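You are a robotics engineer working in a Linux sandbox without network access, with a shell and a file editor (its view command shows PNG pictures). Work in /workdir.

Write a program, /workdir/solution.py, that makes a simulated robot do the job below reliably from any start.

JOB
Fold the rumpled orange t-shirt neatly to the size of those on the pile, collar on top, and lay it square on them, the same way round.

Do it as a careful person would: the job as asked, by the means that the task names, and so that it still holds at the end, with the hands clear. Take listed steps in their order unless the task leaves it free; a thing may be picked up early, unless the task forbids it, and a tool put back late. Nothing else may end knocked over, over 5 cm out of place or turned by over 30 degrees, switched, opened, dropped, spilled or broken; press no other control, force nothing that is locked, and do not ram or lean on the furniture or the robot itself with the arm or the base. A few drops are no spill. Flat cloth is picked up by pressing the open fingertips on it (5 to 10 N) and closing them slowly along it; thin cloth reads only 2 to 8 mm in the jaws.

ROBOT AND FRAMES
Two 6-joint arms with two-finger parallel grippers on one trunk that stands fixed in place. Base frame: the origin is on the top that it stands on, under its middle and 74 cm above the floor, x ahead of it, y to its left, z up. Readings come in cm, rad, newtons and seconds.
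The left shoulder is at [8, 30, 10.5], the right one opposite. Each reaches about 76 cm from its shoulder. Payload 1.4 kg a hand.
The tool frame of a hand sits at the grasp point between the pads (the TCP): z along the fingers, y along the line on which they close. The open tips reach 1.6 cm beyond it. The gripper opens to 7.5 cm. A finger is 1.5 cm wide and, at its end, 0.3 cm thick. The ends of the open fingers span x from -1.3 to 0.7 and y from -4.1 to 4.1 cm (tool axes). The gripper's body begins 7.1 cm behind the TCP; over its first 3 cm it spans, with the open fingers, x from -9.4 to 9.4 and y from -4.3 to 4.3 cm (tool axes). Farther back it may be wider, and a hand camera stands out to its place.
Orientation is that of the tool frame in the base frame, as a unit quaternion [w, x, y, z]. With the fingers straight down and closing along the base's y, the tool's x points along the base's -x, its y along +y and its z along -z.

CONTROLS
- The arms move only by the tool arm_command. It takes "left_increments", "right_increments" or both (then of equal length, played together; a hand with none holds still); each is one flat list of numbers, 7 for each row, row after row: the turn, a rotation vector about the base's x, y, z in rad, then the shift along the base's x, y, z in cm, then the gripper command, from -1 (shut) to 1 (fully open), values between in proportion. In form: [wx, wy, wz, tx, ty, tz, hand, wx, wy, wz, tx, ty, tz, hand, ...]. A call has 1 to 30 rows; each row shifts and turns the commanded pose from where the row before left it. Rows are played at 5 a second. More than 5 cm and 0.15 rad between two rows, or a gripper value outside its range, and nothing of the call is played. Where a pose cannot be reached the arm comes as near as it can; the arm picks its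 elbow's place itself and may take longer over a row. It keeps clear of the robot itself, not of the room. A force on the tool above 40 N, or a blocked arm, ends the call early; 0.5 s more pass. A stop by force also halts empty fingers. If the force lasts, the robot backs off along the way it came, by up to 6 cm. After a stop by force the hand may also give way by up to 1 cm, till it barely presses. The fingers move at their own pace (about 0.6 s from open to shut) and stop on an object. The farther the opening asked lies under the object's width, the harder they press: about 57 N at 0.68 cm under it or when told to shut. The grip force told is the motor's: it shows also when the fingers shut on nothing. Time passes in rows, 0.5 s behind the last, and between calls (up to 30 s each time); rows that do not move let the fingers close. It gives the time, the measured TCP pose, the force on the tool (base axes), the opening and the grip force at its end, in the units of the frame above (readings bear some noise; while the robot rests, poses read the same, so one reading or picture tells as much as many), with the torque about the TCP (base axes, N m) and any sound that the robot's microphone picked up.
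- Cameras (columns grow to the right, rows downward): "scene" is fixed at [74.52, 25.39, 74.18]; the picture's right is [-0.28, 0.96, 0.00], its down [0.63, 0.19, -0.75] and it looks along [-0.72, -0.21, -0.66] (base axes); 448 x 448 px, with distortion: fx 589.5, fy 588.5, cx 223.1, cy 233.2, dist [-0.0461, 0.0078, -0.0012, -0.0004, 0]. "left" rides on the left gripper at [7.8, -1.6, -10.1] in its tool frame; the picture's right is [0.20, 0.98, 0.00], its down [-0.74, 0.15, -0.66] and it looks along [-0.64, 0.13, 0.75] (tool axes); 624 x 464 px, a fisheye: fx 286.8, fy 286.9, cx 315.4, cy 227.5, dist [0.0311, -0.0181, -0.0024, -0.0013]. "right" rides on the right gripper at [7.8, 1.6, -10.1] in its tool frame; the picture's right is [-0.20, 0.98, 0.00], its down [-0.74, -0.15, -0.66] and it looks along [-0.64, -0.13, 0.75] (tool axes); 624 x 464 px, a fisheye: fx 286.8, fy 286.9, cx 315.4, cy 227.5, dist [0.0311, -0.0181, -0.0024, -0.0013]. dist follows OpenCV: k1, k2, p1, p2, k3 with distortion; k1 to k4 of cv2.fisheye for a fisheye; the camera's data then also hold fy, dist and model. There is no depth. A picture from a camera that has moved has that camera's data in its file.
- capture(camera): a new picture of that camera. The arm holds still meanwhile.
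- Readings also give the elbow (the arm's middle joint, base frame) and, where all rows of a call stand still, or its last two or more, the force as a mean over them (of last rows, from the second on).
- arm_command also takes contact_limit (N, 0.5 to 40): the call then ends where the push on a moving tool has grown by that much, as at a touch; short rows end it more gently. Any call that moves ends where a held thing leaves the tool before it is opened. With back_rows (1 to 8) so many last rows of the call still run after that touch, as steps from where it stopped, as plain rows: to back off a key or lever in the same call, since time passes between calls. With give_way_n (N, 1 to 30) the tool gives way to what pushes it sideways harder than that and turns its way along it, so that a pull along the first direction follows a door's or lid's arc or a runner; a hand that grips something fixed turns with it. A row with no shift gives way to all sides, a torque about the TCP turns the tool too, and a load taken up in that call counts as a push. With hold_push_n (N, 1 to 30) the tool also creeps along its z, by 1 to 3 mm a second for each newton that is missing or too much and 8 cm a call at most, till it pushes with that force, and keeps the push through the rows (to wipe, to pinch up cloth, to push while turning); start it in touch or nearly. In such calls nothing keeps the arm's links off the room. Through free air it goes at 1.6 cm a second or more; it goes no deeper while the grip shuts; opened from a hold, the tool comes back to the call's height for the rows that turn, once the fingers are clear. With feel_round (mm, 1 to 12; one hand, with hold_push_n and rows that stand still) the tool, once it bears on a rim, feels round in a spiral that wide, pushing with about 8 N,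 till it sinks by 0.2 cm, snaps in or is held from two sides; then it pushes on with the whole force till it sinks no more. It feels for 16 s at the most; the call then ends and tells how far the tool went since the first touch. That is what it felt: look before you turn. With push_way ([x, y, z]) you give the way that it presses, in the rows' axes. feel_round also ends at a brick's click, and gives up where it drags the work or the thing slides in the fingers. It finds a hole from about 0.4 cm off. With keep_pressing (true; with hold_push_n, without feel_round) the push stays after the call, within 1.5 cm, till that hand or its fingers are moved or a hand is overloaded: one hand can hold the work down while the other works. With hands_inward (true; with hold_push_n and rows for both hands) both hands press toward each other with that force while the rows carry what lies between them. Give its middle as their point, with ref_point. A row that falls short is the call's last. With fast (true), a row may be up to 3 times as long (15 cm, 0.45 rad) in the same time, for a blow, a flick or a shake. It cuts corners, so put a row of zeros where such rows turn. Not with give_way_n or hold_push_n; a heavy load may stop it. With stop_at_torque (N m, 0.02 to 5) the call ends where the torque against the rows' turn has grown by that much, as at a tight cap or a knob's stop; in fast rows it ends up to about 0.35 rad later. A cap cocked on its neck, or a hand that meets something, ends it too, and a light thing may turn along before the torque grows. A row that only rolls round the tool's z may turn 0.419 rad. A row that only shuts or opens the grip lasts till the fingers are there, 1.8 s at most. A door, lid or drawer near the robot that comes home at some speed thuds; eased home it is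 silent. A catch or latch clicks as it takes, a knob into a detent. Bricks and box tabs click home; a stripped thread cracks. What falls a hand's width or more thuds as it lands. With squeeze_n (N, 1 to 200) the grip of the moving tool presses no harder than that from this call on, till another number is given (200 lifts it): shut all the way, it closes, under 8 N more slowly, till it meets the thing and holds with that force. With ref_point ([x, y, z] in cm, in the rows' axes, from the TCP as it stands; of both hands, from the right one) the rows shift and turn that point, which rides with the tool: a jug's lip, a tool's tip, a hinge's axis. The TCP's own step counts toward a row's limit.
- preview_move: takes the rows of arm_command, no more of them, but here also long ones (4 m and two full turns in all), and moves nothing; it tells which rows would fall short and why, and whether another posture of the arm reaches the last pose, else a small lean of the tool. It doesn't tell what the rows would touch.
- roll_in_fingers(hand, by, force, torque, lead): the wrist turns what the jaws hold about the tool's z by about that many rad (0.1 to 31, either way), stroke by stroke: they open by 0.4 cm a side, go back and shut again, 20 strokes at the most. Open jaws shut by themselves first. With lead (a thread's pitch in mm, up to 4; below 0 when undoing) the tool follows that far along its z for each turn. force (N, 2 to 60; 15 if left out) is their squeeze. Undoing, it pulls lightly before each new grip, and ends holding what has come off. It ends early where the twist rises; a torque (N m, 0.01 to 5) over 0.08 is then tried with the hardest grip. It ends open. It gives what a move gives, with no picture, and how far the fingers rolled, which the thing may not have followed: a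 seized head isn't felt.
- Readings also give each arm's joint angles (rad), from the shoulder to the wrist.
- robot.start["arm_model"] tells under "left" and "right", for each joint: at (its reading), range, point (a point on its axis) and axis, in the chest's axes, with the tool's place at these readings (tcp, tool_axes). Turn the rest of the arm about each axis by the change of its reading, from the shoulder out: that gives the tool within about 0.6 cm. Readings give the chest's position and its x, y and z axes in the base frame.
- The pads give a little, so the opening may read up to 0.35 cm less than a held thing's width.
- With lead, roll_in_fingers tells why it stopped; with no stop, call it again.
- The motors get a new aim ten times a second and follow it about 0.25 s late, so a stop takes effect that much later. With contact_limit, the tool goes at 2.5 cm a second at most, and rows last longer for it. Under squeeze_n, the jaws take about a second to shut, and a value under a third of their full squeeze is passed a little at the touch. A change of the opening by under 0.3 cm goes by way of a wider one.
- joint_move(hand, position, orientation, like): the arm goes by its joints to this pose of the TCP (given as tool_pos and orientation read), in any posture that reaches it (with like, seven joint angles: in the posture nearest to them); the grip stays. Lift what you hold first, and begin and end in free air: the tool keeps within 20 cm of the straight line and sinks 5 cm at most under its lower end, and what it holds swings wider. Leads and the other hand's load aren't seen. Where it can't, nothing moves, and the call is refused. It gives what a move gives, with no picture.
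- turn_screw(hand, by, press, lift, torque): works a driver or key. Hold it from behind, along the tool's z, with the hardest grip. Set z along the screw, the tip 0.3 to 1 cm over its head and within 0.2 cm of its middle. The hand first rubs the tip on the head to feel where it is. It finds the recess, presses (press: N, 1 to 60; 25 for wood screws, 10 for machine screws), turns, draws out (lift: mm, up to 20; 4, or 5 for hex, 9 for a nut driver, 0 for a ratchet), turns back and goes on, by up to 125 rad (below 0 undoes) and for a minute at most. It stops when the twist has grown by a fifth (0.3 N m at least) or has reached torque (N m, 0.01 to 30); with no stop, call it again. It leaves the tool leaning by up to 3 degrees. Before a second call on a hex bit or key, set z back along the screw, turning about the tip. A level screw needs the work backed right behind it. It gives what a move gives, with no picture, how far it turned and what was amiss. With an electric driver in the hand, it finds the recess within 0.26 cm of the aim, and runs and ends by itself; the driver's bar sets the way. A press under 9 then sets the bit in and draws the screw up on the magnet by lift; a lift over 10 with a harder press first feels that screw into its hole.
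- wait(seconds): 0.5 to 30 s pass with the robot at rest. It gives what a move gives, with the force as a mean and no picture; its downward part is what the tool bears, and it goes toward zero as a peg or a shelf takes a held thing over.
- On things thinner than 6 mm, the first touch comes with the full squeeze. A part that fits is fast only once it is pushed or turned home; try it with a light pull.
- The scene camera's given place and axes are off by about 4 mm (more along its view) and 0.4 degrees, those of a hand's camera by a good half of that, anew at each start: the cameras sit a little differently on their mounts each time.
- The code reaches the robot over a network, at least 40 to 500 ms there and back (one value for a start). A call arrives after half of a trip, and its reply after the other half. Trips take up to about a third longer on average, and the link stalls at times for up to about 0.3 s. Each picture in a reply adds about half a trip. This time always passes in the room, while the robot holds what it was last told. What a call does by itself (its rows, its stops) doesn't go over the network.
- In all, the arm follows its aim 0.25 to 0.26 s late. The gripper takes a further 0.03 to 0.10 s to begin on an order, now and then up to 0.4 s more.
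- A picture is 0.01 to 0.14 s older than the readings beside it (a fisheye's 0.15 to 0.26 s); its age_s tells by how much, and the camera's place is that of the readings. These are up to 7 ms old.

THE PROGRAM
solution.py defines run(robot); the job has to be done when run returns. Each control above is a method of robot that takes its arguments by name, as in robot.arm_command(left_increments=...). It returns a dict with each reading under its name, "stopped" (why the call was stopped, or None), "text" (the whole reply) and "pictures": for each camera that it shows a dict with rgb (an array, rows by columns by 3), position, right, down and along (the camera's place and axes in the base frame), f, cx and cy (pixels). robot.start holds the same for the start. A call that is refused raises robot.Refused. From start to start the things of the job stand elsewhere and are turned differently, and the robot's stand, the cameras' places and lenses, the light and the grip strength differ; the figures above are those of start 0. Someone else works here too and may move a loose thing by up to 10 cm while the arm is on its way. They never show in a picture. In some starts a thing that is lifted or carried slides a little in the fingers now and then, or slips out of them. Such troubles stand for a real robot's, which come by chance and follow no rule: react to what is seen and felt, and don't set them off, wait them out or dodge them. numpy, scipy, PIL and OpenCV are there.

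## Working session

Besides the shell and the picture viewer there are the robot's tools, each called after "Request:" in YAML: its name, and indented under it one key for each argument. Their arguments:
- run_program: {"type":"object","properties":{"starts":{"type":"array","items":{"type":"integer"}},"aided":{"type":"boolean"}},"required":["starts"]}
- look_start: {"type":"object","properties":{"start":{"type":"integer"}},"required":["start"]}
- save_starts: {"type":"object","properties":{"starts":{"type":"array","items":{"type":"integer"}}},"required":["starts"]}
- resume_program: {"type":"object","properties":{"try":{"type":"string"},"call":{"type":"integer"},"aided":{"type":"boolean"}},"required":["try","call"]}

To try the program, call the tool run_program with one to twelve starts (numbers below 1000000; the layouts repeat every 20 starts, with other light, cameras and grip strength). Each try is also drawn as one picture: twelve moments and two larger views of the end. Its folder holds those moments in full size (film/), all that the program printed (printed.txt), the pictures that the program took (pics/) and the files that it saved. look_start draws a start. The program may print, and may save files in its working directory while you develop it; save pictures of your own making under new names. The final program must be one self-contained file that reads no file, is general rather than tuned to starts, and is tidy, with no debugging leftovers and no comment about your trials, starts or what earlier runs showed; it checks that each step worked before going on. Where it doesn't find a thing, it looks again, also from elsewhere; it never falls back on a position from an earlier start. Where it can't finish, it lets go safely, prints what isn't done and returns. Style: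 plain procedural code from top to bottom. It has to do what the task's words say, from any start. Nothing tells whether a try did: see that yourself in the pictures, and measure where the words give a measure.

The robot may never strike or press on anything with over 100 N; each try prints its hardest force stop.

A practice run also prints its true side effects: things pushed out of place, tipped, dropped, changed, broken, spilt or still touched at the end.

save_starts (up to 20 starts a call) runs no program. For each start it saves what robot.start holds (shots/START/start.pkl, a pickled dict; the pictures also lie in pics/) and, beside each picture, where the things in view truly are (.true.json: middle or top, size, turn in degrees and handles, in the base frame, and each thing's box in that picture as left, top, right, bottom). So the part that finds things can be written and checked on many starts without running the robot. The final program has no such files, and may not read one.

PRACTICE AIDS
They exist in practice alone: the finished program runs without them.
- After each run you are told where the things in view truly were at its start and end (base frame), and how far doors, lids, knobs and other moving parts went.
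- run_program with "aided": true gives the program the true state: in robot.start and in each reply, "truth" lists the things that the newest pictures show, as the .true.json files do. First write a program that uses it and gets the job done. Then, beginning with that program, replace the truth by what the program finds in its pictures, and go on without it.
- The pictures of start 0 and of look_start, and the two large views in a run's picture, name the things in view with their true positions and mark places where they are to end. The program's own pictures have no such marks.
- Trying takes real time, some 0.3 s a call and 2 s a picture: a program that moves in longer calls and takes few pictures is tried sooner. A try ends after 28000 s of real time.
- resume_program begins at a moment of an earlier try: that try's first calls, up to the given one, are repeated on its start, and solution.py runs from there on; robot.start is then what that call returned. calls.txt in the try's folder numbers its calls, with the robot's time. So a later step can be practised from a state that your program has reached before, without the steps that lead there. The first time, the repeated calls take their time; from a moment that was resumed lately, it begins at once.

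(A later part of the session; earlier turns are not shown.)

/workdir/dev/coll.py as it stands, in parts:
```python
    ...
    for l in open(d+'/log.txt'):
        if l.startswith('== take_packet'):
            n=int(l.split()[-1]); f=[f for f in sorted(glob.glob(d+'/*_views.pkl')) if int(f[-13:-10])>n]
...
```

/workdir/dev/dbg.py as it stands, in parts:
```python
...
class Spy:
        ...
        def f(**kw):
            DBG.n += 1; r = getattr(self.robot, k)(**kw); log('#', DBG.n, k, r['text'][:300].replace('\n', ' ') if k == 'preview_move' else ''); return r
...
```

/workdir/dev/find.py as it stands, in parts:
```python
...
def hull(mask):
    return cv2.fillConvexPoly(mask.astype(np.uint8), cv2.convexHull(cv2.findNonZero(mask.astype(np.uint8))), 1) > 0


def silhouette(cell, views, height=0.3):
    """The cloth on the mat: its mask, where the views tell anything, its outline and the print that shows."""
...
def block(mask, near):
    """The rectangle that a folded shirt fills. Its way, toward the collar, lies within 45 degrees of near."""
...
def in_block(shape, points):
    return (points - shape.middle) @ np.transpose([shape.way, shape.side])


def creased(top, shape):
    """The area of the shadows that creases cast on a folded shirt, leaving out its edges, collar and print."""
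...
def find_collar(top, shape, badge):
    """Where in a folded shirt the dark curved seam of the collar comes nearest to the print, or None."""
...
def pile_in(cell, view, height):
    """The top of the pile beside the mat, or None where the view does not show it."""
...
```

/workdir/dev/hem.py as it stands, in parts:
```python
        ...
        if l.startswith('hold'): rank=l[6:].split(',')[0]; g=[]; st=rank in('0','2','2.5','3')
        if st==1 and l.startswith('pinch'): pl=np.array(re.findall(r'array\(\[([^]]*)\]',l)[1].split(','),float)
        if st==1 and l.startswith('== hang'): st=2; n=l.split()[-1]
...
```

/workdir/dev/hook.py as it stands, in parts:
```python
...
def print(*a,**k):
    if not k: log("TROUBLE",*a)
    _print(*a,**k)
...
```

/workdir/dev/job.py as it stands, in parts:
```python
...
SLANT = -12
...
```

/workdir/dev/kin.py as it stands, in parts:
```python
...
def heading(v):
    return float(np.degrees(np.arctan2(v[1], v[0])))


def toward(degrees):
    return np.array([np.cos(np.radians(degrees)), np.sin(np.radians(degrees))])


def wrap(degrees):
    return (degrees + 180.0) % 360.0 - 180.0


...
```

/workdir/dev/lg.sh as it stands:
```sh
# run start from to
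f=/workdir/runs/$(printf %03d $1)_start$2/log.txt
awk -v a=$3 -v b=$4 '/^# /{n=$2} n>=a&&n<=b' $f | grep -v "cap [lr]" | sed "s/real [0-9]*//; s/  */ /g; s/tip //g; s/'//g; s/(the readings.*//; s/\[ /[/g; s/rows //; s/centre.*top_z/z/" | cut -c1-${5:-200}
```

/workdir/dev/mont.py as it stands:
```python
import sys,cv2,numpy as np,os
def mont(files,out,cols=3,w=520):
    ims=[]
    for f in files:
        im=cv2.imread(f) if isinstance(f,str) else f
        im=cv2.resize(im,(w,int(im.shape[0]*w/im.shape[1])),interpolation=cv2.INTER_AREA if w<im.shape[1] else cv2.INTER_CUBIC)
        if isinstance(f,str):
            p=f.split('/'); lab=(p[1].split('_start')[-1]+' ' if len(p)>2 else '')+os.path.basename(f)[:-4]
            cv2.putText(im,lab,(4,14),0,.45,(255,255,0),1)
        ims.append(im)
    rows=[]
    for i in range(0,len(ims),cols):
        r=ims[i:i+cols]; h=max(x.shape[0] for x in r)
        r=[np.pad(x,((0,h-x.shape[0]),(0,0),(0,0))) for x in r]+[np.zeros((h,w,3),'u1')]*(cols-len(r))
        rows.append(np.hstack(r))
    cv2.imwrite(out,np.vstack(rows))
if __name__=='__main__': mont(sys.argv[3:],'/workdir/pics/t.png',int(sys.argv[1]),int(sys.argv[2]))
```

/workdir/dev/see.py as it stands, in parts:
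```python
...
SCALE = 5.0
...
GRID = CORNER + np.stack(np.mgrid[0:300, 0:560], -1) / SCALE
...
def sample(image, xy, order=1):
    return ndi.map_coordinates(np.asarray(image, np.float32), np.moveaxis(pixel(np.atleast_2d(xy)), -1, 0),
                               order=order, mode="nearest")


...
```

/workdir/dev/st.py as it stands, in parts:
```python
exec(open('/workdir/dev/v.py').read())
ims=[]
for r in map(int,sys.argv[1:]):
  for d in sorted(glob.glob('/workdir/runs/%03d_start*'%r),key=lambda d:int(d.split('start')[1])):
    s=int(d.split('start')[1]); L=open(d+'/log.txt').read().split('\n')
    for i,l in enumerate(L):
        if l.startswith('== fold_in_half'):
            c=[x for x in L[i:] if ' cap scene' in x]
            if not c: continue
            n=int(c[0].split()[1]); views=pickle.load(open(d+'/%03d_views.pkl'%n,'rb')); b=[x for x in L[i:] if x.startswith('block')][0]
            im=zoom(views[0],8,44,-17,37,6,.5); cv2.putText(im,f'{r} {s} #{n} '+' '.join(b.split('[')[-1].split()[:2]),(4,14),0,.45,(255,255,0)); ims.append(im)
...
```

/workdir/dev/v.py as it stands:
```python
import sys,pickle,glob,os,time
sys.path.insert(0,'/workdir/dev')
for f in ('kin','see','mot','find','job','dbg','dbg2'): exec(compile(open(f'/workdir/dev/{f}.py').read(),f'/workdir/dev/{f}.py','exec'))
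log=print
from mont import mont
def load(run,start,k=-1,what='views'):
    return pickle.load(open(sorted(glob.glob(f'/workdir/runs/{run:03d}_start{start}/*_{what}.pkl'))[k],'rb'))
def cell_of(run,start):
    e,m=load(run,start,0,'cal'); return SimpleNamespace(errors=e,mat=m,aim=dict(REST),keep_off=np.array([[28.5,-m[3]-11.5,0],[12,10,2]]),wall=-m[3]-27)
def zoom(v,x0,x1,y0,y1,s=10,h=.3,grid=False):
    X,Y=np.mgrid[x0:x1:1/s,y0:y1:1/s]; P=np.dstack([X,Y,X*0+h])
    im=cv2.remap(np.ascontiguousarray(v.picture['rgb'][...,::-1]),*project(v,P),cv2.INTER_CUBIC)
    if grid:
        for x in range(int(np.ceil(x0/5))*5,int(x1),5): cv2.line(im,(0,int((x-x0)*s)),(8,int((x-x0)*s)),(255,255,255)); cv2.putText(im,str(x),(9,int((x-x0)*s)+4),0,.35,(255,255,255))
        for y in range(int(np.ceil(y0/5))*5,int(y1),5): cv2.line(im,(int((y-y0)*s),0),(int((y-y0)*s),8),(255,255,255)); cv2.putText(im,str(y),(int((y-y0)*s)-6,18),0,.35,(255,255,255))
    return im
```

```bash
cd /workdir; python3 -c "
import cv2,numpy as np
im=cv2.imread('runs/039_start45/film.png'); print(im.shape)
import glob
print(cv2.imread(sorted(glob.glob('runs/039_start45/film/*'))[-1]).shape)
"; dev/lg.sh 39 56 204 212 200
```

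```text
(1000, 1280, 3)
(400, 640, 3)
# 204 cap scene {z: 4.6, own_corners: [[24.0, -14.3, 1.2], [17.7, -10.9, 1.8], [34.0, 17.0, 1.3], [24.3, 19.0, 1.8]], lies_open: 0.48, neck: [28.2, 26.9, 0.2]}
cloth 737 printed 2.4
block [25.08 6.74] 78.75 [41.92 17.68 0.99 0.96]
pinch [array([35. , 24.6]), array([22.6, 27.4])] [[-56.0, 20.0, 0.0], [51.0, 33.0, 0.0]] 0.18
# 205 t 618.8 17 | l [37.2 27.9 9.5] [-56 22 0] err [0.3 -0.3 0.5] F [-1 0 2] gap 3.54 | r [20.6 23.4 9.4] [53 38 4] err [0. -0.3 0.4] F [-1 -1 1] gap 3.5
ROOM -1.1 [((31, 6), -1.1), ((31, 6), 0.1)]
# 206 t 627.9 12 | l [35.5 24.1 0.6] [-56 22 0] err [0.5 -0.5 1.9] F [-1 2 15] gap 0.31 | r [23.8 29.1 1.1] [50 39 1] err [1.2 1.5 3.4] F [1 0 5] gap 0.27
# 207 t 630.3 6 | l [35.9 28. 1.3] [-56 20 0] err [-0.2 -0.2 -0.2] F [-2 0 -1] gap 0.27 | r [24.3 32.2 2.9] [54 46 4] err [0.3 0. 1.3] F [0 0 2] gap 0.27
# 208 t 636.6 22 | l [28.6 -8.4 2.1] [-53 17 16] err [0.1 0.6 0.3] F [0 3 2] gap 0.27 | r [16.6 -6.7 2.7] [1 30 12] err [0.6 1.3 0.9] F [2 4 3] gap 0.24
# 209 t 638.3 3 | l [28.9 -9. 2.2] [-54 18 18] err [0.5 0.9 0.3] F [-1 2 3] gap 2.04 | r [16.3 -8.1 2.4] [0 30 9] err [0.5 0.8 0.4] F [3 1 1] gap 2.01
# 210 t 641.4 8 | l [28.2 -12.5 9. ] [-56 20 15] err [0.4 0.4 -0.5] F [-1 9 -4] gap 4.01 | r [15.3 -12.1 9.4] [-6 31 -1] err [0.1 -0.2 -0.1] F [-1 -1 -4] gap 3.94
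# 211 t 646.3 19 | l [29.4 17.7 40.2] [65 -13 -53] err [0.5 -0.1 -0.2] F [0 -1 -2] gap 0.24 | r [22. -8.1 36.6] [-42 -2 45] err [0.4 0.3 -0.2] F [-2 3 2] gap 0.31
block [28.48 -27.57] -176.9962136976763 [22.47 18.92 0.98 0.48]
pile 3.3000000000000003 [32.74 -27.78]
```

View /workdir/runs/039_start45/film.png

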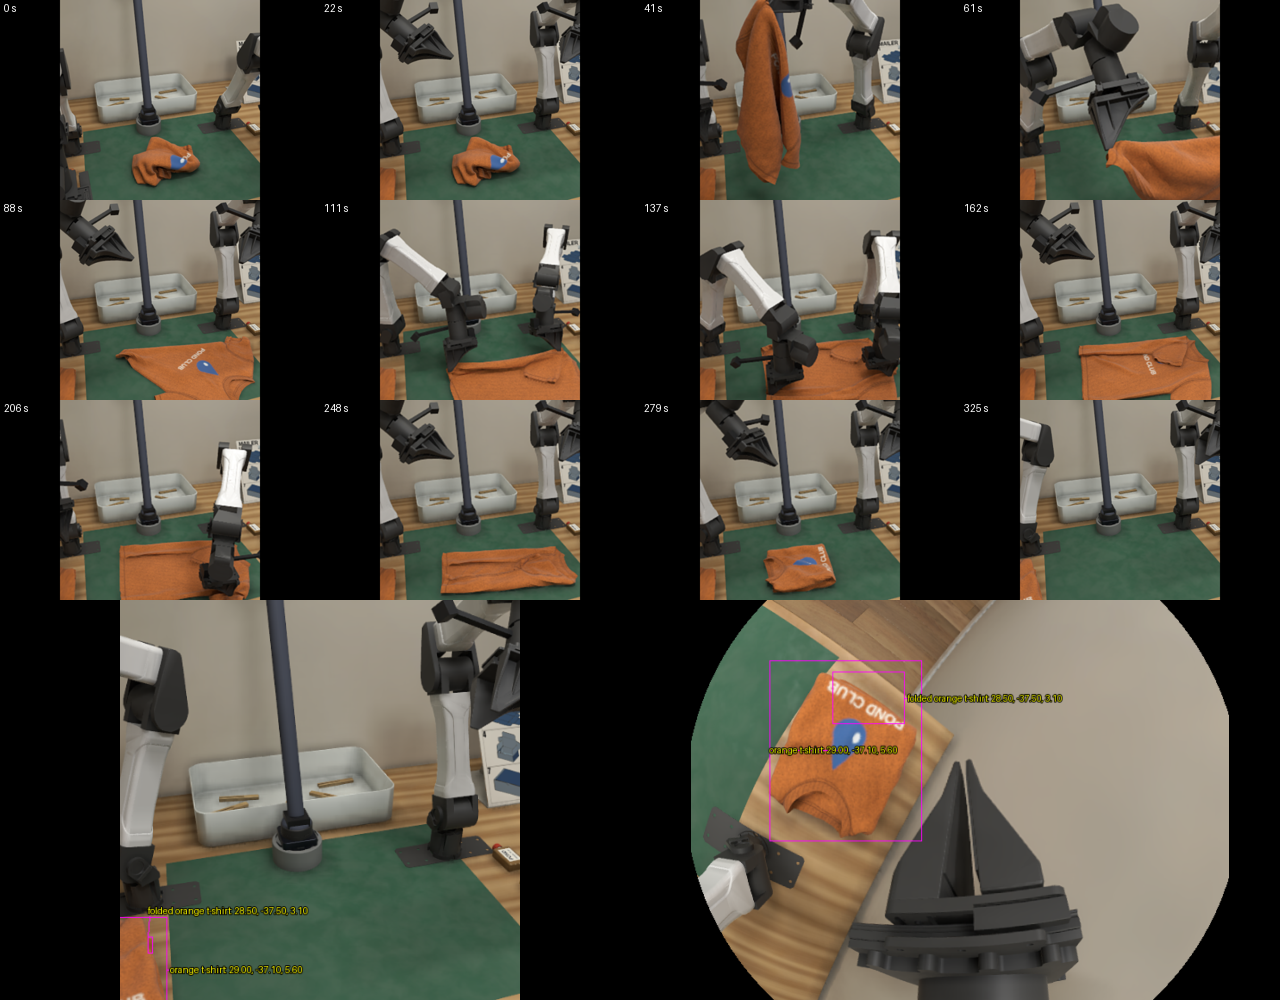

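```bash
cd /workdir; cat > dev/al.py <<'E'
exec(open('/workdir/dev/v.py').read())
import re,ast
def get(d,L,i):
    c=[x for x in L[i:] if ' cap scene' in x]
    if not c: return None
    n=int(c[0].split()[1]); t=c[0][c[0].find('{'):] if '{' in c[0] else None
    return n,pickle.load(open(d+'/%03d_views.pkl'%n,'rb')),t and ast.literal_eval(t)
for r in map(int,sys.argv[1:]):
  for d in sorted(glob.glob('/workdir/runs/%03d_start*'%r),key=lambda d:int(d.split('start')[1])):
    s=int(d.split('start')[1]); L=open(d+'/log.txt').read().split('\n'); cell=cell_of(r,s)
    for i,l in enumerate(L):
        if l.startswith('== fold_in_half'):
            last=i
        if l.startswith('== tug') and 'last' in dir() and i-last<14 and i>last: last=i
        if l.startswith('== take_packet'):
            a=get(d,L,last); b=get(d,L,i)
            if not b: continue
            c=silhouette(cell,a[1],.5); st=block(c.mask,SLANT+90); P=in_block(st,GRID[c.mask])
            def cut(lo,hi):
                q=P[(P[:,0]>lo)&(P[:,0]<hi),1]; lo,hi=np.percentile(q,[2,98]); return (lo+hi)/2,(hi-lo)/.96
            h,m,sh=cut(-19,-15),cut(-2,2),cut(13,16)
            n=in_block(st,np.array(a[2]['neck'][:2]))[1]
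            c2=silhouette(cell,b[1],1.5); pk=block(hull(c2.mask),SLANT-90)
            pn=in_block(pk,np.array(b[2]['neck'][:2])); col=[find_collar(t,pk,c2.badge.mean(0)) for t in c2.tops[:2]]
            print(r,s,a[0],'hem %.1f/%.1f mid %.1f/%.1f sh %.1f/%.1f neck %.1f'%(*h,*m,*sh,n),'| w %.1f turn %.1f neck %.1f badge %.1f'%(pk.width,wrap(heading(pk.way)+180-heading(st.way)),-pn[1],-in_block(pk,c2.badge.mean(0))[1]),'neck in strip %.1f'%in_block(st,np.array(b[2]['neck'][:2]))[1],[None if x is None else round(-float(x[1]),1) for x in col])
E
python3 dev/al.py 39 31
```

```text
39 41 122 hem 0.2/18.8 mid -0.0/18.4 sh -0.6/17.1 neck -1.9 | w 20.1 turn -2.0 neck -2.4 badge 0.3 neck in strip -1.6 [-0.9, -1.1]
39 42 257 hem 0.9/17.2 mid -0.3/18.7 sh 0.0/19.1 neck 1.5 | w 19.7 turn -2.0 neck 1.1 badge 0.4 neck in strip 1.6 [None, 1.4]
39 43 180 hem 0.4/17.5 mid -0.2/18.1 sh 0.1/18.3 neck 1.4 | w 19.0 turn -1.5 neck 1.4 badge 0.9 neck in strip 1.3 [1.5, 1.9]
39 45 106 hem 0.0/18.3 mid 0.0/18.4 sh -0.0/18.3 neck -0.6 | w 19.6 turn 1.5 neck -0.9 badge 1.2 neck in strip -0.5 [0.2, -0.0]
39 48 200 hem 0.1/18.8 mid -0.3/18.2 sh 0.6/17.3 neck 1.3 | w 19.0 turn -2.0 neck 0.4 badge 0.3 neck in strip 0.7 [None, 0.7]
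39 50 353 hem 0.8/18.4 mid -0.1/19.7 sh -0.3/20.7 neck -0.0 | w 21.1 turn 2.5 neck -0.4 badge -0.4 neck in strip -1.1 [-0.6, None]
39 51 123 hem 0.3/16.5 mid -0.2/17.4 sh 0.3/16.3 neck -0.1 | w 18.0 turn 0.0 neck -2.1 badge 0.6 neck in strip -0.5 [None, None]
39 52 209 hem 0.3/17.0 mid -0.1/18.3 sh 0.1/18.3 neck -0.4 | w 20.5 turn -2.5 neck -1.1 badge 0.0 neck in strip -0.6 [-0.8, -1.0]
39 52 327 hem 0.7/17.0 mid -0.2/18.1 sh 0.1/18.6 neck 0.3 | w 20.0 turn -3.0 neck -0.3 badge 0.8 neck in strip 0.1 [None, -0.4]
39 53 121 hem 0.2/18.4 mid -0.1/19.2 sh -0.0/18.5 neck 0.1 | w 19.7 turn -1.0 neck 1.1 badge 0.0 neck in strip 0.9 [None, 0.6]
39 53 281 hem -0.2/18.2 mid 0.0/19.0 sh 0.0/19.0 neck -0.4 | w 20.3 turn -1.0 neck -0.9 badge -0.5 neck in strip -1.4 [-0.7, -0.9]
39 56 204 hem 0.4/17.3 mid -0.2/17.9 sh 0.4/17.4 neck 0.9 | w 18.6 turn 2.0 neck 1.2 badge 1.9 neck in strip 0.0 [None, 1.1]
39 56 345 hem 0.1/19.3 mid 0.1/19.7 sh -0.2/20.5 neck 0.5 | w 21.1 turn 0.0 neck 0.0 badge 0.6 neck in strip 0.1 [-0.4, -0.6]
39 58 140 hem 0.8/16.1 mid 0.0/18.7 sh -0.2/18.7 neck 0.3 | w 20.6 turn -4.5 neck -0.7 badge 0.4 neck in strip 0.0 [None, -1.0]
39 58 379 hem 0.3/17.9 mid -0.1/18.5 sh 0.1/18.6 neck 0.4 | w 20.1 turn -3.0 neck -0.2 badge -0.9 neck in strip 0.1 [None, -0.7]
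31 21 123 hem 0.6/16.9 mid -0.1/18.2 sh -0.1/18.3 neck -0.0 | w 18.8 turn -3.0 neck 0.1 badge 0.6 neck in strip 0.6 [None, 0.8]
31 22 140 hem 0.3/17.8 mid -0.1/18.8 sh -0.0/18.9 neck 0.8 | w 19.5 turn 1.5 neck 0.7 badge 0.5 neck in strip 0.2 [0.7, 0.7]
31 28 154 hem 0.1/18.0 mid -0.1/17.3 sh 0.3/16.8 neck 0.7 | w 17.7 turn 2.0 neck 1.3 badge 0.4 neck in strip 0.9 [None, None]
31 29 106 hem -0.1/18.8 mid -0.1/18.4 sh 0.3/17.6 neck -0.2 | w 19.4 turn -1.5 neck -0.5 badge -0.0 neck in strip -0.2 [-0.2, -0.6]
31 35 141 hem 1.2/16.8 mid 0.1/19.1 sh -0.4/20.0 neck -1.3 | w 19.6 turn -1.5 neck -2.1 badge -0.3 neck in strip -1.2 [None, None]
31 37 190 hem 0.8/17.4 mid -0.0/19.0 sh -0.1/19.7 neck 0.1 | w 20.2 turn -1.0 neck 0.1 badge 0.2 neck in strip 0.2 [1.2, 1.0]
31 38 133 hem 0.3/18.5 mid -0.1/19.1 sh -0.1/19.1 neck -0.5 | w 19.8 turn 0.5 neck 0.2 badge -0.3 neck in strip 0.0 [None, 0.3]
31 39 221 hem 0.6/17.3 mid -0.0/18.4 sh -0.2/18.9 neck 0.5 | w 20.0 turn -0.5 neck -0.6 badge 0.7 neck in strip 0.2 [None, None]
31 40 105 hem 0.3/15.8 mid -0.2/16.6 sh 0.0/16.4 neck 0.1 | w 17.9 turn 2.0 neck -0.7 badge 1.0 neck in strip -0.0 [None, None]
31 44 104 hem 0.3/16.7 mid -0.1/17.9 sh 0.1/17.4 neck -0.8 | w 18.8 turn 0.5 neck -1.6 badge 0.9 neck in strip -0.5 [None, None]
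31 46 132 hem 0.8/17.0 mid 0.0/19.0 sh -0.2/19.6 neck -0.4 | w 20.3 turn -1.5 neck -0.1 badge -0.4 neck in strip 0.1 [-0.6, -0.8]
31 47 108 hem 1.1/16.1 mid -0.1/18.1 sh -0.2/19.0 neck 0.0 | w 19.6 turn -5.5 neck 0.1 badge 0.1 neck in strip -0.2 [0.5, 0.3]
```

```bash
cd /workdir; cat dev/coll.py; cat dev/fin.py
```

```text
exec(open('/workdir/dev/v.py').read())
def collar(top,shape,badge):
    light=np.log(top.rgb[...,0]+5.); dark=ndi.gaussian_filter(light,.7*SCALE)-ndi.gaussian_filter(light,.25*SCALE)
    best=[]
    for R in (5.4,6.0,6.6):
        seam=toward(np.linspace(125,235,23)).T*[6,R]+[6,0]
        lows=np.mgrid[7.2:9.4:.2,-3:3.1:.2].reshape(2,-1).T+in_block(shape,badge)
        sc=np.clip(sample(dark,shape.middle+(lows[:,None]+seam)@[shape.way,shape.side])/.02,-1,1).mean(1)
        best.append((sc.max(),*lows[sc.argmax()],lows[sc.argmax()][0]-in_block(shape,badge)[0],R))
    return np.array(max(best))
for r in (24,26,31):
  for d in sorted(glob.glob('/workdir/runs/%03d_start*'%r),key=lambda d:int(d.split('start')[1])):
    s=int(d.split('start')[1]); cell=cell_of(r,s); fs=sorted(glob.glob(d+'/*_pile.pkl'))
    for l in open(d+'/log.txt'):
        if l.startswith('== take_packet'):
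            n=int(l.split()[-1]); f=[f for f in sorted(glob.glob(d+'/*_views.pkl')) if int(f[-13:-10])>n]
            if not f: continue
            vs=pickle.load(open(f[0],'rb')); c=silhouette(cell,vs,1.5); p=block(hull(c.mask),SLANT-90); print(); print(r,s,end=' ')
            for v in vs[:2]:
                t=from_above(v,2.5); print(collar(t,p,GRID[t.blue&c.mask].mean(0)),end=' ')
        if not l.startswith('== check_pile'): continue
        n=int(l.split()[-1]); k=[i for i,f in enumerate(fs) if int(f[-12:-9])>n]
        if not k: continue
        vo,vn=[pickle.load(open(fs[k[0]+i],'rb')) for i in(-1,0)]; po=pile_in(cell,vo,3.3); pn=pile_in(cell,vn,6.5)
        print('PILE',collar(from_above(vn,6),po,pn.badge),end='')
exec(open('/workdir/dev/v.py').read())
import re,ast
r=int(sys.argv[1]); ims=[]
for d in sorted(glob.glob('/workdir/runs/%03d_start*'%r),key=lambda d:int(d.split('start')[1])):
    s=int(d.split('start')[1]); L=open(d+'/log.txt').read().split('\n')
    if len(sys.argv)>2 and str(s) not in sys.argv[2:]: continue
    for i,l in enumerate(L):
        if l.startswith('== check_pile'):
            c=[x for x in L[i:] if ' cap right' in x]
            if not c: continue
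            c=c[0]; n=int(c.split()[1]); v=pickle.load(open(d+'/%03d_pile.pkl'%n,'rb')); sh={2:-5,14:-5,15:-5,18:-5,5:-10,6:-10,10:-10}.get(s%20,0); y=-27.5+sh
            im=zoom(v,12,45,y-16.5,y+16.5,12,6,False); px=lambda p:np.round((np.array(p)[...,1::-1]-[y-16.5,12])*12).astype(np.int32)
            cv2.polylines(im,[px([[28.5+a*11.45,y+b*9.45] for a,b in((1,1),(1,-1),(-1,-1),(-1,1))])],True,(255,255,255))
            if '{' in c:
                t=ast.literal_eval(c[c.index('{'):]); o=np.array([28.5,y,0]); print(s,n,'c',(t['centre']-o).round(1),'neck',(t['neck']-o).round(1),'top',t['top_z'],(t['corners']-o).round(1).tolist())
            cv2.putText(im,f'{s} #{n}',(4,14),0,.5,(255,255,0)); ims.append(im)
mont(ims,'/workdir/pics/t.png',4,396)
```

```bash
cd /workdir; cat > dev/coll2.py <<'E'
exec(open('/workdir/dev/v.py').read())
import ast
def collar(top,shape,badge,span=55,wides=(5.4,6.0)):
    light=np.log(top.rgb[...,0]+5.); dark=ndi.gaussian_filter(light,.7*SCALE)-ndi.gaussian_filter(light,.25*SCALE)
    best=[]
    for R in wides:
        seam=toward(np.linspace(180-span,180+span,27)).T*[6,R]+[6,0]
        lows=np.mgrid[6.8:8.5:.2,-3.6:3.7:.2].reshape(2,-1).T+in_block(shape,badge)
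        sc=np.clip(sample(dark,shape.middle+(lows[:,None]+seam)@[shape.way,shape.side])/.02,-1,1).mean(1)
        best.append((sc.max(),lows[sc.argmax()][1],R))
    return np.array(max(best))
ims=[]
for r in (26,31,39):
  for d in sorted(glob.glob('/workdir/runs/%03d_start*'%r),key=lambda d:int(d.split('start')[1])):
    s=int(d.split('start')[1]); cell=cell_of(r,s); fs=sorted(glob.glob(d+'/*_pile.pkl')); L=open(d+'/log.txt').read().split('\n')
    for i,l in enumerate(L):
        if not l.startswith('== check_pile'): continue
        n=int(l.split()[-1]); k=[i for i,f in enumerate(fs) if int(f[-12:-9])>n]
        if not k: continue
        c=[x for x in L[i:] if ' cap right' in x][0]; t=ast.literal_eval(c[c.index('{'):]); y=-27.5+{2:-5,14:-5,15:-5,18:-5,5:-10,6:-10,10:-10}.get(s%20,0)
        vo,vn=[pickle.load(open(fs[k[0]+i],'rb')) for i in(-1,0)]; po=pile_in(cell,vo,3.3); pn=pile_in(cell,vn,6.5)
        print(r,s,n,'neck %.1f own %.1f z %.1f top %.1f'%(y-t['neck'][1],t['centre'][1]-t['neck'][1],t['centre'][2],t['top_z']),'old',collar(po.seen,po,po.badge),'new',collar(pn.seen,po,pn.badge),collar(pn.seen,po,pn.badge,72),'badge',in_block(po,po.badge)[1].round(1),in_block(po,pn.badge)[1].round(1))
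E
python3 dev/coll2.py
```

```text
26 5 127 neck -0.5 own -0.4 z 5.5 top 8.1 old [1.   0.96 5.4 ] new [ 1.   -0.85  5.4 ] [ 0.92 -0.65  5.4 ] badge 0.6 -0.6
26 8 202 neck 0.1 own -0.1 z 5.6 top 7.8 old [1.  1.  5.4] new [1.   0.05 5.4 ] [1.   0.05 5.4 ] badge 0.6 0.3
26 9 128 neck 0.5 own -0.1 z 5.5 top 8.2 old [1.   0.61 5.4 ] new [ 1.   -0.08  5.4 ] [ 0.98 -0.08  5.4 ] badge 0.6 0.5
26 20 139 neck -0.6 own -0.5 z 5.6 top 8.2 old [1.   0.66 5.4 ] new [ 1.   -0.95  5.4 ] [ 0.97 -0.95  6.  ] badge 0.7 0.2
26 23 142 neck 0.2 own -0.4 z 5.6 top 8.3 old [1.   0.87 5.4 ] new [ 1.   -0.15  6.  ] [ 0.98 -0.15  6.  ] badge 0.7 0.3
26 24 128 neck 1.1 own 0.9 z 5.6 top 8.2 old [1.   0.82 6.  ] new [1.   0.77 6.  ] [0.96 0.77 6.  ] badge 0.6 1.2
26 27 165 neck -1.6 own -2.3 z 5.5 top 7.8 old [1.   0.81 5.4 ] new [ 1.  -1.5  5.4] [ 0.99 -1.3   6.  ] badge 0.6 -0.9
26 30 258 neck -0.2 own 0.2 z 5.5 top 8.2 old [1.   1.07 5.4 ] new [ 1.   -0.83  5.4 ] [ 0.99 -0.63  6.  ] badge 0.5 -1.0
26 33 143 neck 0.7 own 0.1 z 5.4 top 8.0 old [1.   0.78 5.4 ] new [1.  0.6 5.4] [0.99 0.6  6.  ] badge 0.6 0.6
31 21 145 neck 0.1 own -0.1 z 5.6 top 8.1 old [1.   0.61 5.4 ] new [ 1.   -0.76  5.4 ] [ 0.93 -0.76  6.  ] badge 0.6 0.0
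31 22 162 neck 0.3 own 0.5 z 5.5 top 8.2 old [1.   0.91 5.4 ] new [1.   0.14 5.4 ] [0.99 0.34 6.  ] badge 0.5 -0.9
31 28 176 neck -0.2 own 0.1 z 5.5 top 7.6 old [1.  1.  5.4] new [ 1.   -0.18  5.4 ] [ 0.96 -0.18  5.4 ] badge 0.6 -0.4
31 29 128 neck 0.7 own 0.6 z 5.6 top 8.2 old [1.   0.62 5.4 ] new [1.   0.55 5.4 ] [0.98 0.55 5.4 ] badge 0.6 0.3
31 35 163 neck 2.4 own 3.0 z 5.7 top 9.0 old [1.   0.59 5.4 ] new [0.87 1.81 5.4 ] [0.87 1.81 5.4 ] badge 0.6 -0.2
31 37 212 neck 0.5 own -0.2 z 5.5 top 8.6 old [1.   0.34 5.4 ] new [ 1.   -0.48  5.4 ] [ 1.   -0.28  6.  ] badge 0.5 0.9
31 38 155 neck 1.2 own 0.9 z 5.5 top 7.8 old [1.   0.85 5.4 ] new [1.   1.38 5.4 ] [1.   1.38 5.4 ] badge 0.6 0.6
31 39 243 neck 0.0 own -0.4 z 5.4 top 8.1 old [1.   1.05 6.  ] new [ 1.   -0.38  5.4 ] [ 1.   -0.38  5.4 ] badge 0.5 0.0
31 40 127 neck 1.5 own 1.6 z 5.6 top 8.8 old [1.   1.11 6.  ] new [1.   1.27 5.4 ] [0.85 1.27 5.4 ] badge 0.5 -0.3
31 44 126 neck 1.5 own 1.8 z 5.6 top 8.6 old [1.   1.13 5.4 ] new [0.9  0.95 5.4 ] [0.85 0.75 5.4 ] badge 0.5 -1.0
31 46 154 neck 0.6 own 0.9 z 5.4 top 7.9 old [1.   1.01 6.  ] new [1.  1.4 5.4] [1.  1.6 5.4] badge 0.6 0.8
31 47 138 neck 0.6 own 0.2 z 5.6 top 8.1 old [1.   0.77 5.4 ] new [1.   0.51 6.  ] [1.   0.51 6.  ] badge 0.6 0.3
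39 41 152 neck 1.6 own 2.1 z 5.4 top 7.5 old [1.  0.6 5.4] new [1.   1.19 5.4 ] [0.97 1.39 6.  ] badge 0.6 -0.4
39 42 279 neck -1.1 own 0.7 z 5.9 top 8.9 old [1.   0.27 5.4 ] new [ 1.   -1.32  5.4 ] [ 0.97 -1.12  5.4 ] badge 0.5 -1.7
39 43 210 neck -0.4 own -0.9 z 5.5 top 8.0 old [1.  1.1 6. ] new [ 1.   -0.64  5.4 ] [ 0.98 -0.44  6.  ] badge 0.5 -0.6
39 45 128 neck 0.6 own 1.0 z 5.6 top 8.3 old [1.   0.85 6.  ] new [1.   0.43 5.4 ] [0.98 0.43 6.  ] badge 0.6 -1.0
39 48 222 neck 0.3 own 0.0 z 5.5 top 7.5 old [1.   1.01 5.4 ] new [1.   0.53 5.4 ] [0.92 0.33 5.4 ] badge 0.4 0.1
39 50 383 neck 0.3 own 0.7 z 5.5 top 7.8 old [1.   0.95 5.4 ] new [1.   1.45 5.4 ] [1.   1.45 5.4 ] badge 0.6 0.6
39 51 145 neck 2.6 own 2.3 z 5.8 top 8.8 old [1.   0.69 5.4 ] new [0.85 1.68 5.4 ] [0.82 1.48 5.4 ] badge 0.7 0.5
39 52 349 neck 1.1 own 0.6 z 5.4 top 8.0 old [1.   0.59 5.4 ] new [1.   0.96 5.4 ] [0.99 0.96 6.  ] badge 0.4 -0.4
39 53 144 neck -0.5 own 0.0 z 5.7 top 8.5 old [1.  0.9 5.4] new [ 1.   -0.65  5.4 ] [ 0.96 -0.65  5.4 ] badge 0.5 -0.8
39 53 303 neck 0.9 own 0.8 z 5.5 top 7.6 old [1.   1.07 5.4 ] new [1.   1.52 5.4 ] [1.   1.52 5.4 ] badge 0.5 0.9
39 58 162 neck 1.1 own 2.5 z 5.6 top 8.5 old [1.   0.64 5.4 ] new [1.   0.95 5.4 ] [1.   0.95 5.4 ] badge 0.6 -0.6
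39 58 409 neck 1.4 own 0.7 z 5.5 top 7.9 old [1.   0.63 5.4 ] new [1.  1.5 6. ] [0.98 1.5  6.  ] badge 0.6 1.5
```

```bash
cd /workdir; cat dev/lays.py; cat > dev/ly.py <<'E'
exec(open('/workdir/dev/v.py').read())
r,s,a,b=map(int,sys.argv[1:5]); d='/workdir/runs/%03d_start%d'%(r,s); L=open(d+'/log.txt').read().split('\n'); ims=[]
for i,l in enumerate(L):
    if l.startswith('# '): n=int(l.split()[1])
    if l.startswith('fit') and a<=n<=b:
        vs=pickle.load(open(d+'/%03d_views.pkl'%n,'rb')); im=zoom(vs[0],5,47,-20,40,6.5,.3); im2=zoom(vs[1],5,47,-20,40,6.5,.3); im[:,:160]=im2[:,:160]
        h=L[i+1].split(',')[0][5:]; g=[x for x in L[i:i+14] if x.startswith('# ') and x.count('gap')==2]
        import re
        gs=[re.findall(r'gap ([-.\d]+)',x) for x in g]; gs=[x for x in gs if float(x[0])<1.5][:1]
        p=[x for x in L[i:i+4] if x.startswith('pinch')]
        if p:
            for q in re.findall(r'array\(\[([^]]*)\]',p[0]):
                x,y=map(float,q.split(',')); cv2.circle(im,(int((y+20)*6.5),int((x-5)*6.5)),3,(255,255,255),-1)
        cv2.putText(im,f"#{n} b{l.split(']')[1].split()[0]} {h} {gs}",(4,14),0,.45,(255,255,0)); ims.append(im)
mont(ims,'/workdir/pics/t.png',4,390)
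E
python3 dev/ly.py 39 50 100 330
```

```text
import sys,re,glob,numpy as np,ast
np.set_printoptions(precision=1,suppress=True,linewidth=200)
for d in sorted(glob.glob('/workdir/runs/%03d_start*'%int(sys.argv[1])),key=lambda d:int(d.split('start')[1])):
    rank=None; sp=[]; on=0
    for l in open(d+'/log.txt'):
        if l.startswith('hold'): rank=l[6:].split(',')[0]; sp=[]; on=rank in('0','2'); want=l.strip().split('(')[-1][:4]
        m=re.findall(r'tip \[([^]]*)\].*?gap ([\d.]+)',l)
        if on and len(m)==2:
            a,b=[np.array(x[0].split(),float) for x in m]
            if float(m[0][1])<1 and a[2]<37.5: sp.append('%.1f'%np.linalg.norm(a-b)+('' if sp else '(%s/%s)'%(m[0][1],m[1][1])))
        if on and l.startswith('fit'): m=re.search(r'\] (\d+) creases \[(.*)\]',l); print(d.split('start')[1],'r'+rank,want,*sp[:6],'b'+m[1],np.array(m[2].split(),float)); on=0
```

View /workdir/pics/t.png

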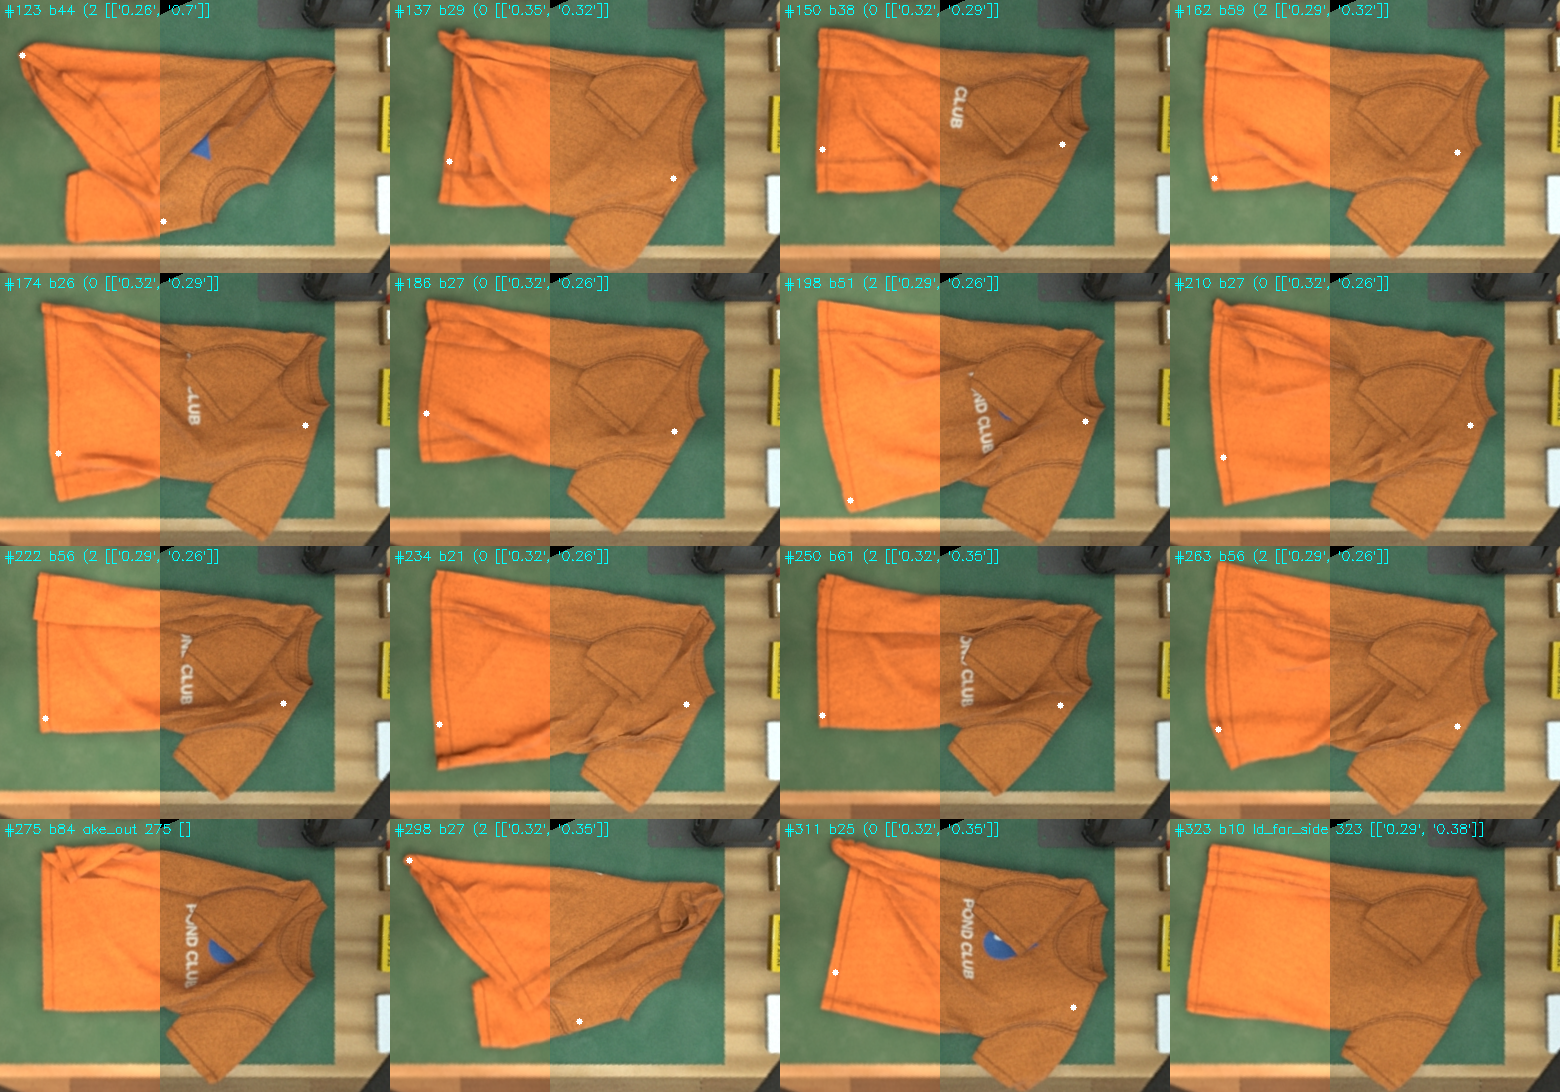

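```bash
cd /workdir; for r in 031 026; do python3 dev/sum.py $r | sed -E 's/A[0-9]+ //g; s/len[0-9]+ //g; s/\([-0-9.,]+\)//g; s/TUG.*CHK[0-9]+/../; s/OVER[^<]*//' | cut -c1-230; done
cat > /tmp/cr.py <<'E'
exec(open('/workdir/dev/v.py').read())
for r in (31,39):
  for d in sorted(glob.glob('/workdir/runs/%03d_start*'%r),key=lambda d:int(d.split('start')[1])):
    s=int(d.split('start')[1]); cell=cell_of(r,s)
    for l in open(d+'/log.txt'):
        if l.startswith('== take_packet'):
            n=int(l.split()[-1]); f=[f for f in sorted(glob.glob(d+'/*_views.pkl')) if int(f[-13:-10])>n]
            if not f: continue
            vs=pickle.load(open(f[0],'rb')); c=silhouette(cell,vs,1.5); p=block(hull(c.mask),SLANT-90); print(r,s,n,[creased(t,p) for t in c.tops[:2]],end=' | ')
E
python3 /tmp/cr.py | sed 's/np.float64//g'
```

```text
21: tr25 b7 r6 b46 r2 b25 r0 b8 r0 b9 FAR103 .. <the shirt lies folded on the pi> t 409
22: tr25 tr37 b26 rNone tr60 b48 r2 b6 r0 b10 r0 b5 FAR120 .. <the shirt lies folded on the pi> t 473
28: tr25 b31 rNone tr48 b9 r6 b12 r2 b26 r0 b7 r0 b8 r0 b5 FAR134 .. <the shirt lies folded on the pi> t 460
29: tr25 b68 r2 b7 r0 b10 r0 b9 FAR86 .. <the shirt lies folded on the pi> t 314
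35: tr25 tr37 b24 rNone tr60 b15 r6 b38 r2 b26 r0 b9 FAR121 .. <the shirt lies folded on the pi> t 418
37: tr25 tr37 tr61 b73 tr85 b70 tr109 b27 r2 b8 r0 b21 r0 b7 FAR170 .. <the shirt lies folded on the pi> t 572
38: tr25 b47 r2 b7 r0 b13 r0 b28 r0 b30 r0 b6 FAR113 .. <the shirt lies folded on the pi> t 441
39: tr25 tr37 b59 r2 b103 tr78 OOR82 <a move fell short> PUT82 tr94 tr106 b38 rNone tr129 b9 r6 b35 r2 b23 r0 b9 r0 b6 FAR201 .. <the shirt lies folded on the pi> t 714
40: tr25 b34 r2 b16 r0 b18 r0 b14 FAR85 .. <the shirt lies folded on the pi> t 375
44: tr25 b35 r2 b10 r0 b12 r0 b5 FAR84 .. <the shirt lies creased on the p> PUT130 PUT142 tr150 tr162 b61 r2 b19 r0 b7 r0 b35 r0 b36 r2 b39 r0 b47 r2 b47 r2 b57 r2 b35 r0 b58 r2 <the shirt does not come to lie > PUT326 b58 r2 b89 
46: tr25 tr37 b38 rNone tr60 b41 r2 b28 r0 b8 FAR112 .. <the shirt lies folded on the pi> t 400
47: tr25 tr37 b34 r3 b5 r0 b9 FAR88 .. <the shirt lies folded on the pi> t 350
5: tr25 b26 r2 b4 r0 b12 r0 b7 FAR84 .. <the shirt lies folded on the pi> t 321
8: tr25 tr37 b40 r7 tr74 tr86 b12 r6 b27 r2 b27 r0 b7 r0 b7 FAR159 .. <the shirt does not lie square o> PUT206 PUT220 tr228 tr240 tr263 b30 rNone tr287 <time> <ROUBLE FAILED> t 763
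9: tr25 b63 r2 b5 r0 b12 r0 b8 FAR85 .. <the shirt lies folded on the pi> t 354
18: tr25 b6 r6 b36 r2 b26 r0 b38 r0 b38 r2 b40 r2 b34 r0 b100 tr137 b29 r2.5 b100 tr176 tr188 b20 r2 <the shirt does not come to lie > PUT221 b6 r0 b13 FAR241 .. <time> <ROUBLE FAILED> t 764
20: tr25 b53 r2 b5 r0 b15 r0 b9 FAR86 .. <the shirt lies folded on the pi> t 401
23: tr25 b38 r6 b39 r2 b12 r0 b9 r0 b8 FAR99 .. <the shirt lies folded on the pi> t 390
24: tr25 tr37 b34 r2 b38 r0 b9 FAR85 .. <the shirt does not lie square o> PUT132 PUT144 tr152 tr165 b56 r2 b2 r0 b10 r0 b6 FAR227 TUG227 HALF243 [42.91,18.49,1.,0.88] OOR249 OOR250 OOR251 OOR252 <the pile is not to be seen> PUT264
27: tr25 tr37 b19 r6 b12 r2 b28 r0 b5 r0 b7 r0 b5 FAR122 .. <the shirt lies creased on the p> PUT169 PUT183 tr191 tr203 b38 r2.5 b71 tr239 b44 r2 b6 r0 b8 FAR288 TUG288 <time> <ROUBLE FAILED> t 760
30: tr25 b49 r2 b7 r0 b13 r0 b8 FAR85 .. <the shirt lies folded on the pi> t 658
31: tr25 tr37 b60 rNone tr60 b50 r2 b7 r0 b9 r0 b8 FAR122 TUG122 HALF138 [42.69,17.28,0.99,0.87] <the pile is not to be seen> PUT155 tr163 tr175 b71 tr198 b32 r6 b43 r2 b70 tr247 b37 r2 b80 tr283 <time> <ROUBLE FAILED> t 761
33: tr25 b25 r6 b26 r2 b15 r0 b9 r0 b6 FAR100 .. <the shirt lies folded on the pi> t 369
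36: tr25 b29 r2 b8 r0 b18 r0 b7 FAR85 TUG85 HALF101 [42.68,18.22,0.98,0.8,] <the pile is not to be seen> PUT118 tr126 tr138 b59 r2 b15 r0 b16 r0 b8 FAR199 TUG199 HALF215 [42.49,18.69,1.,1.16] <the pile is not to be seen> PUT232 tr
31 21 134 [(0.0), (0.0)] | 31 22 151 [(0.0), (0.0)] | 31 28 165 [(0.0), (0.0)] | 31 29 117 [(0.0), (0.0)] | 31 35 152 [(4.4), (8.0)] | 31 37 201 [(0.0), (0.0)] | 31 38 144 [(0.0), (0.0)] | 31 39 232 [(0.0), (0.24)] | 31 40 116 [(0.0), (0.0)] | 31 44 115 [(0.36), (1.24)] | 31 46 143 [(0.0), (0.0)] | 31 47 119 [(0.0), (0.0)] | 39 41 133 [(0.0), (0.44)] | 39 42 268 [(0.0), (0.12)] | 39 43 191 [(0.0), (0.0)] | 39 45 117 [(0.0), (0.0)] | 39 48 211 [(0.0), (0.0)] | 39 50 364 [(0.72), (0.04)] | 39 51 134 [(0.0), (0.32)] | 39 52 220 [(0.56), (1.2)] | 39 52 338 [(0.48), (0.6)] | 39 53 133 [(0.0), (0.0)] | 39 53 292 [(0.0), (0.0)] | 39 56 215 [(0.0), (0.0)] | 39 56 356 [(0.0), (0.0)] | 39 58 151 [(0.0), (0.0)] | 39 58 390 [(0.0), (0.0)] | 
```

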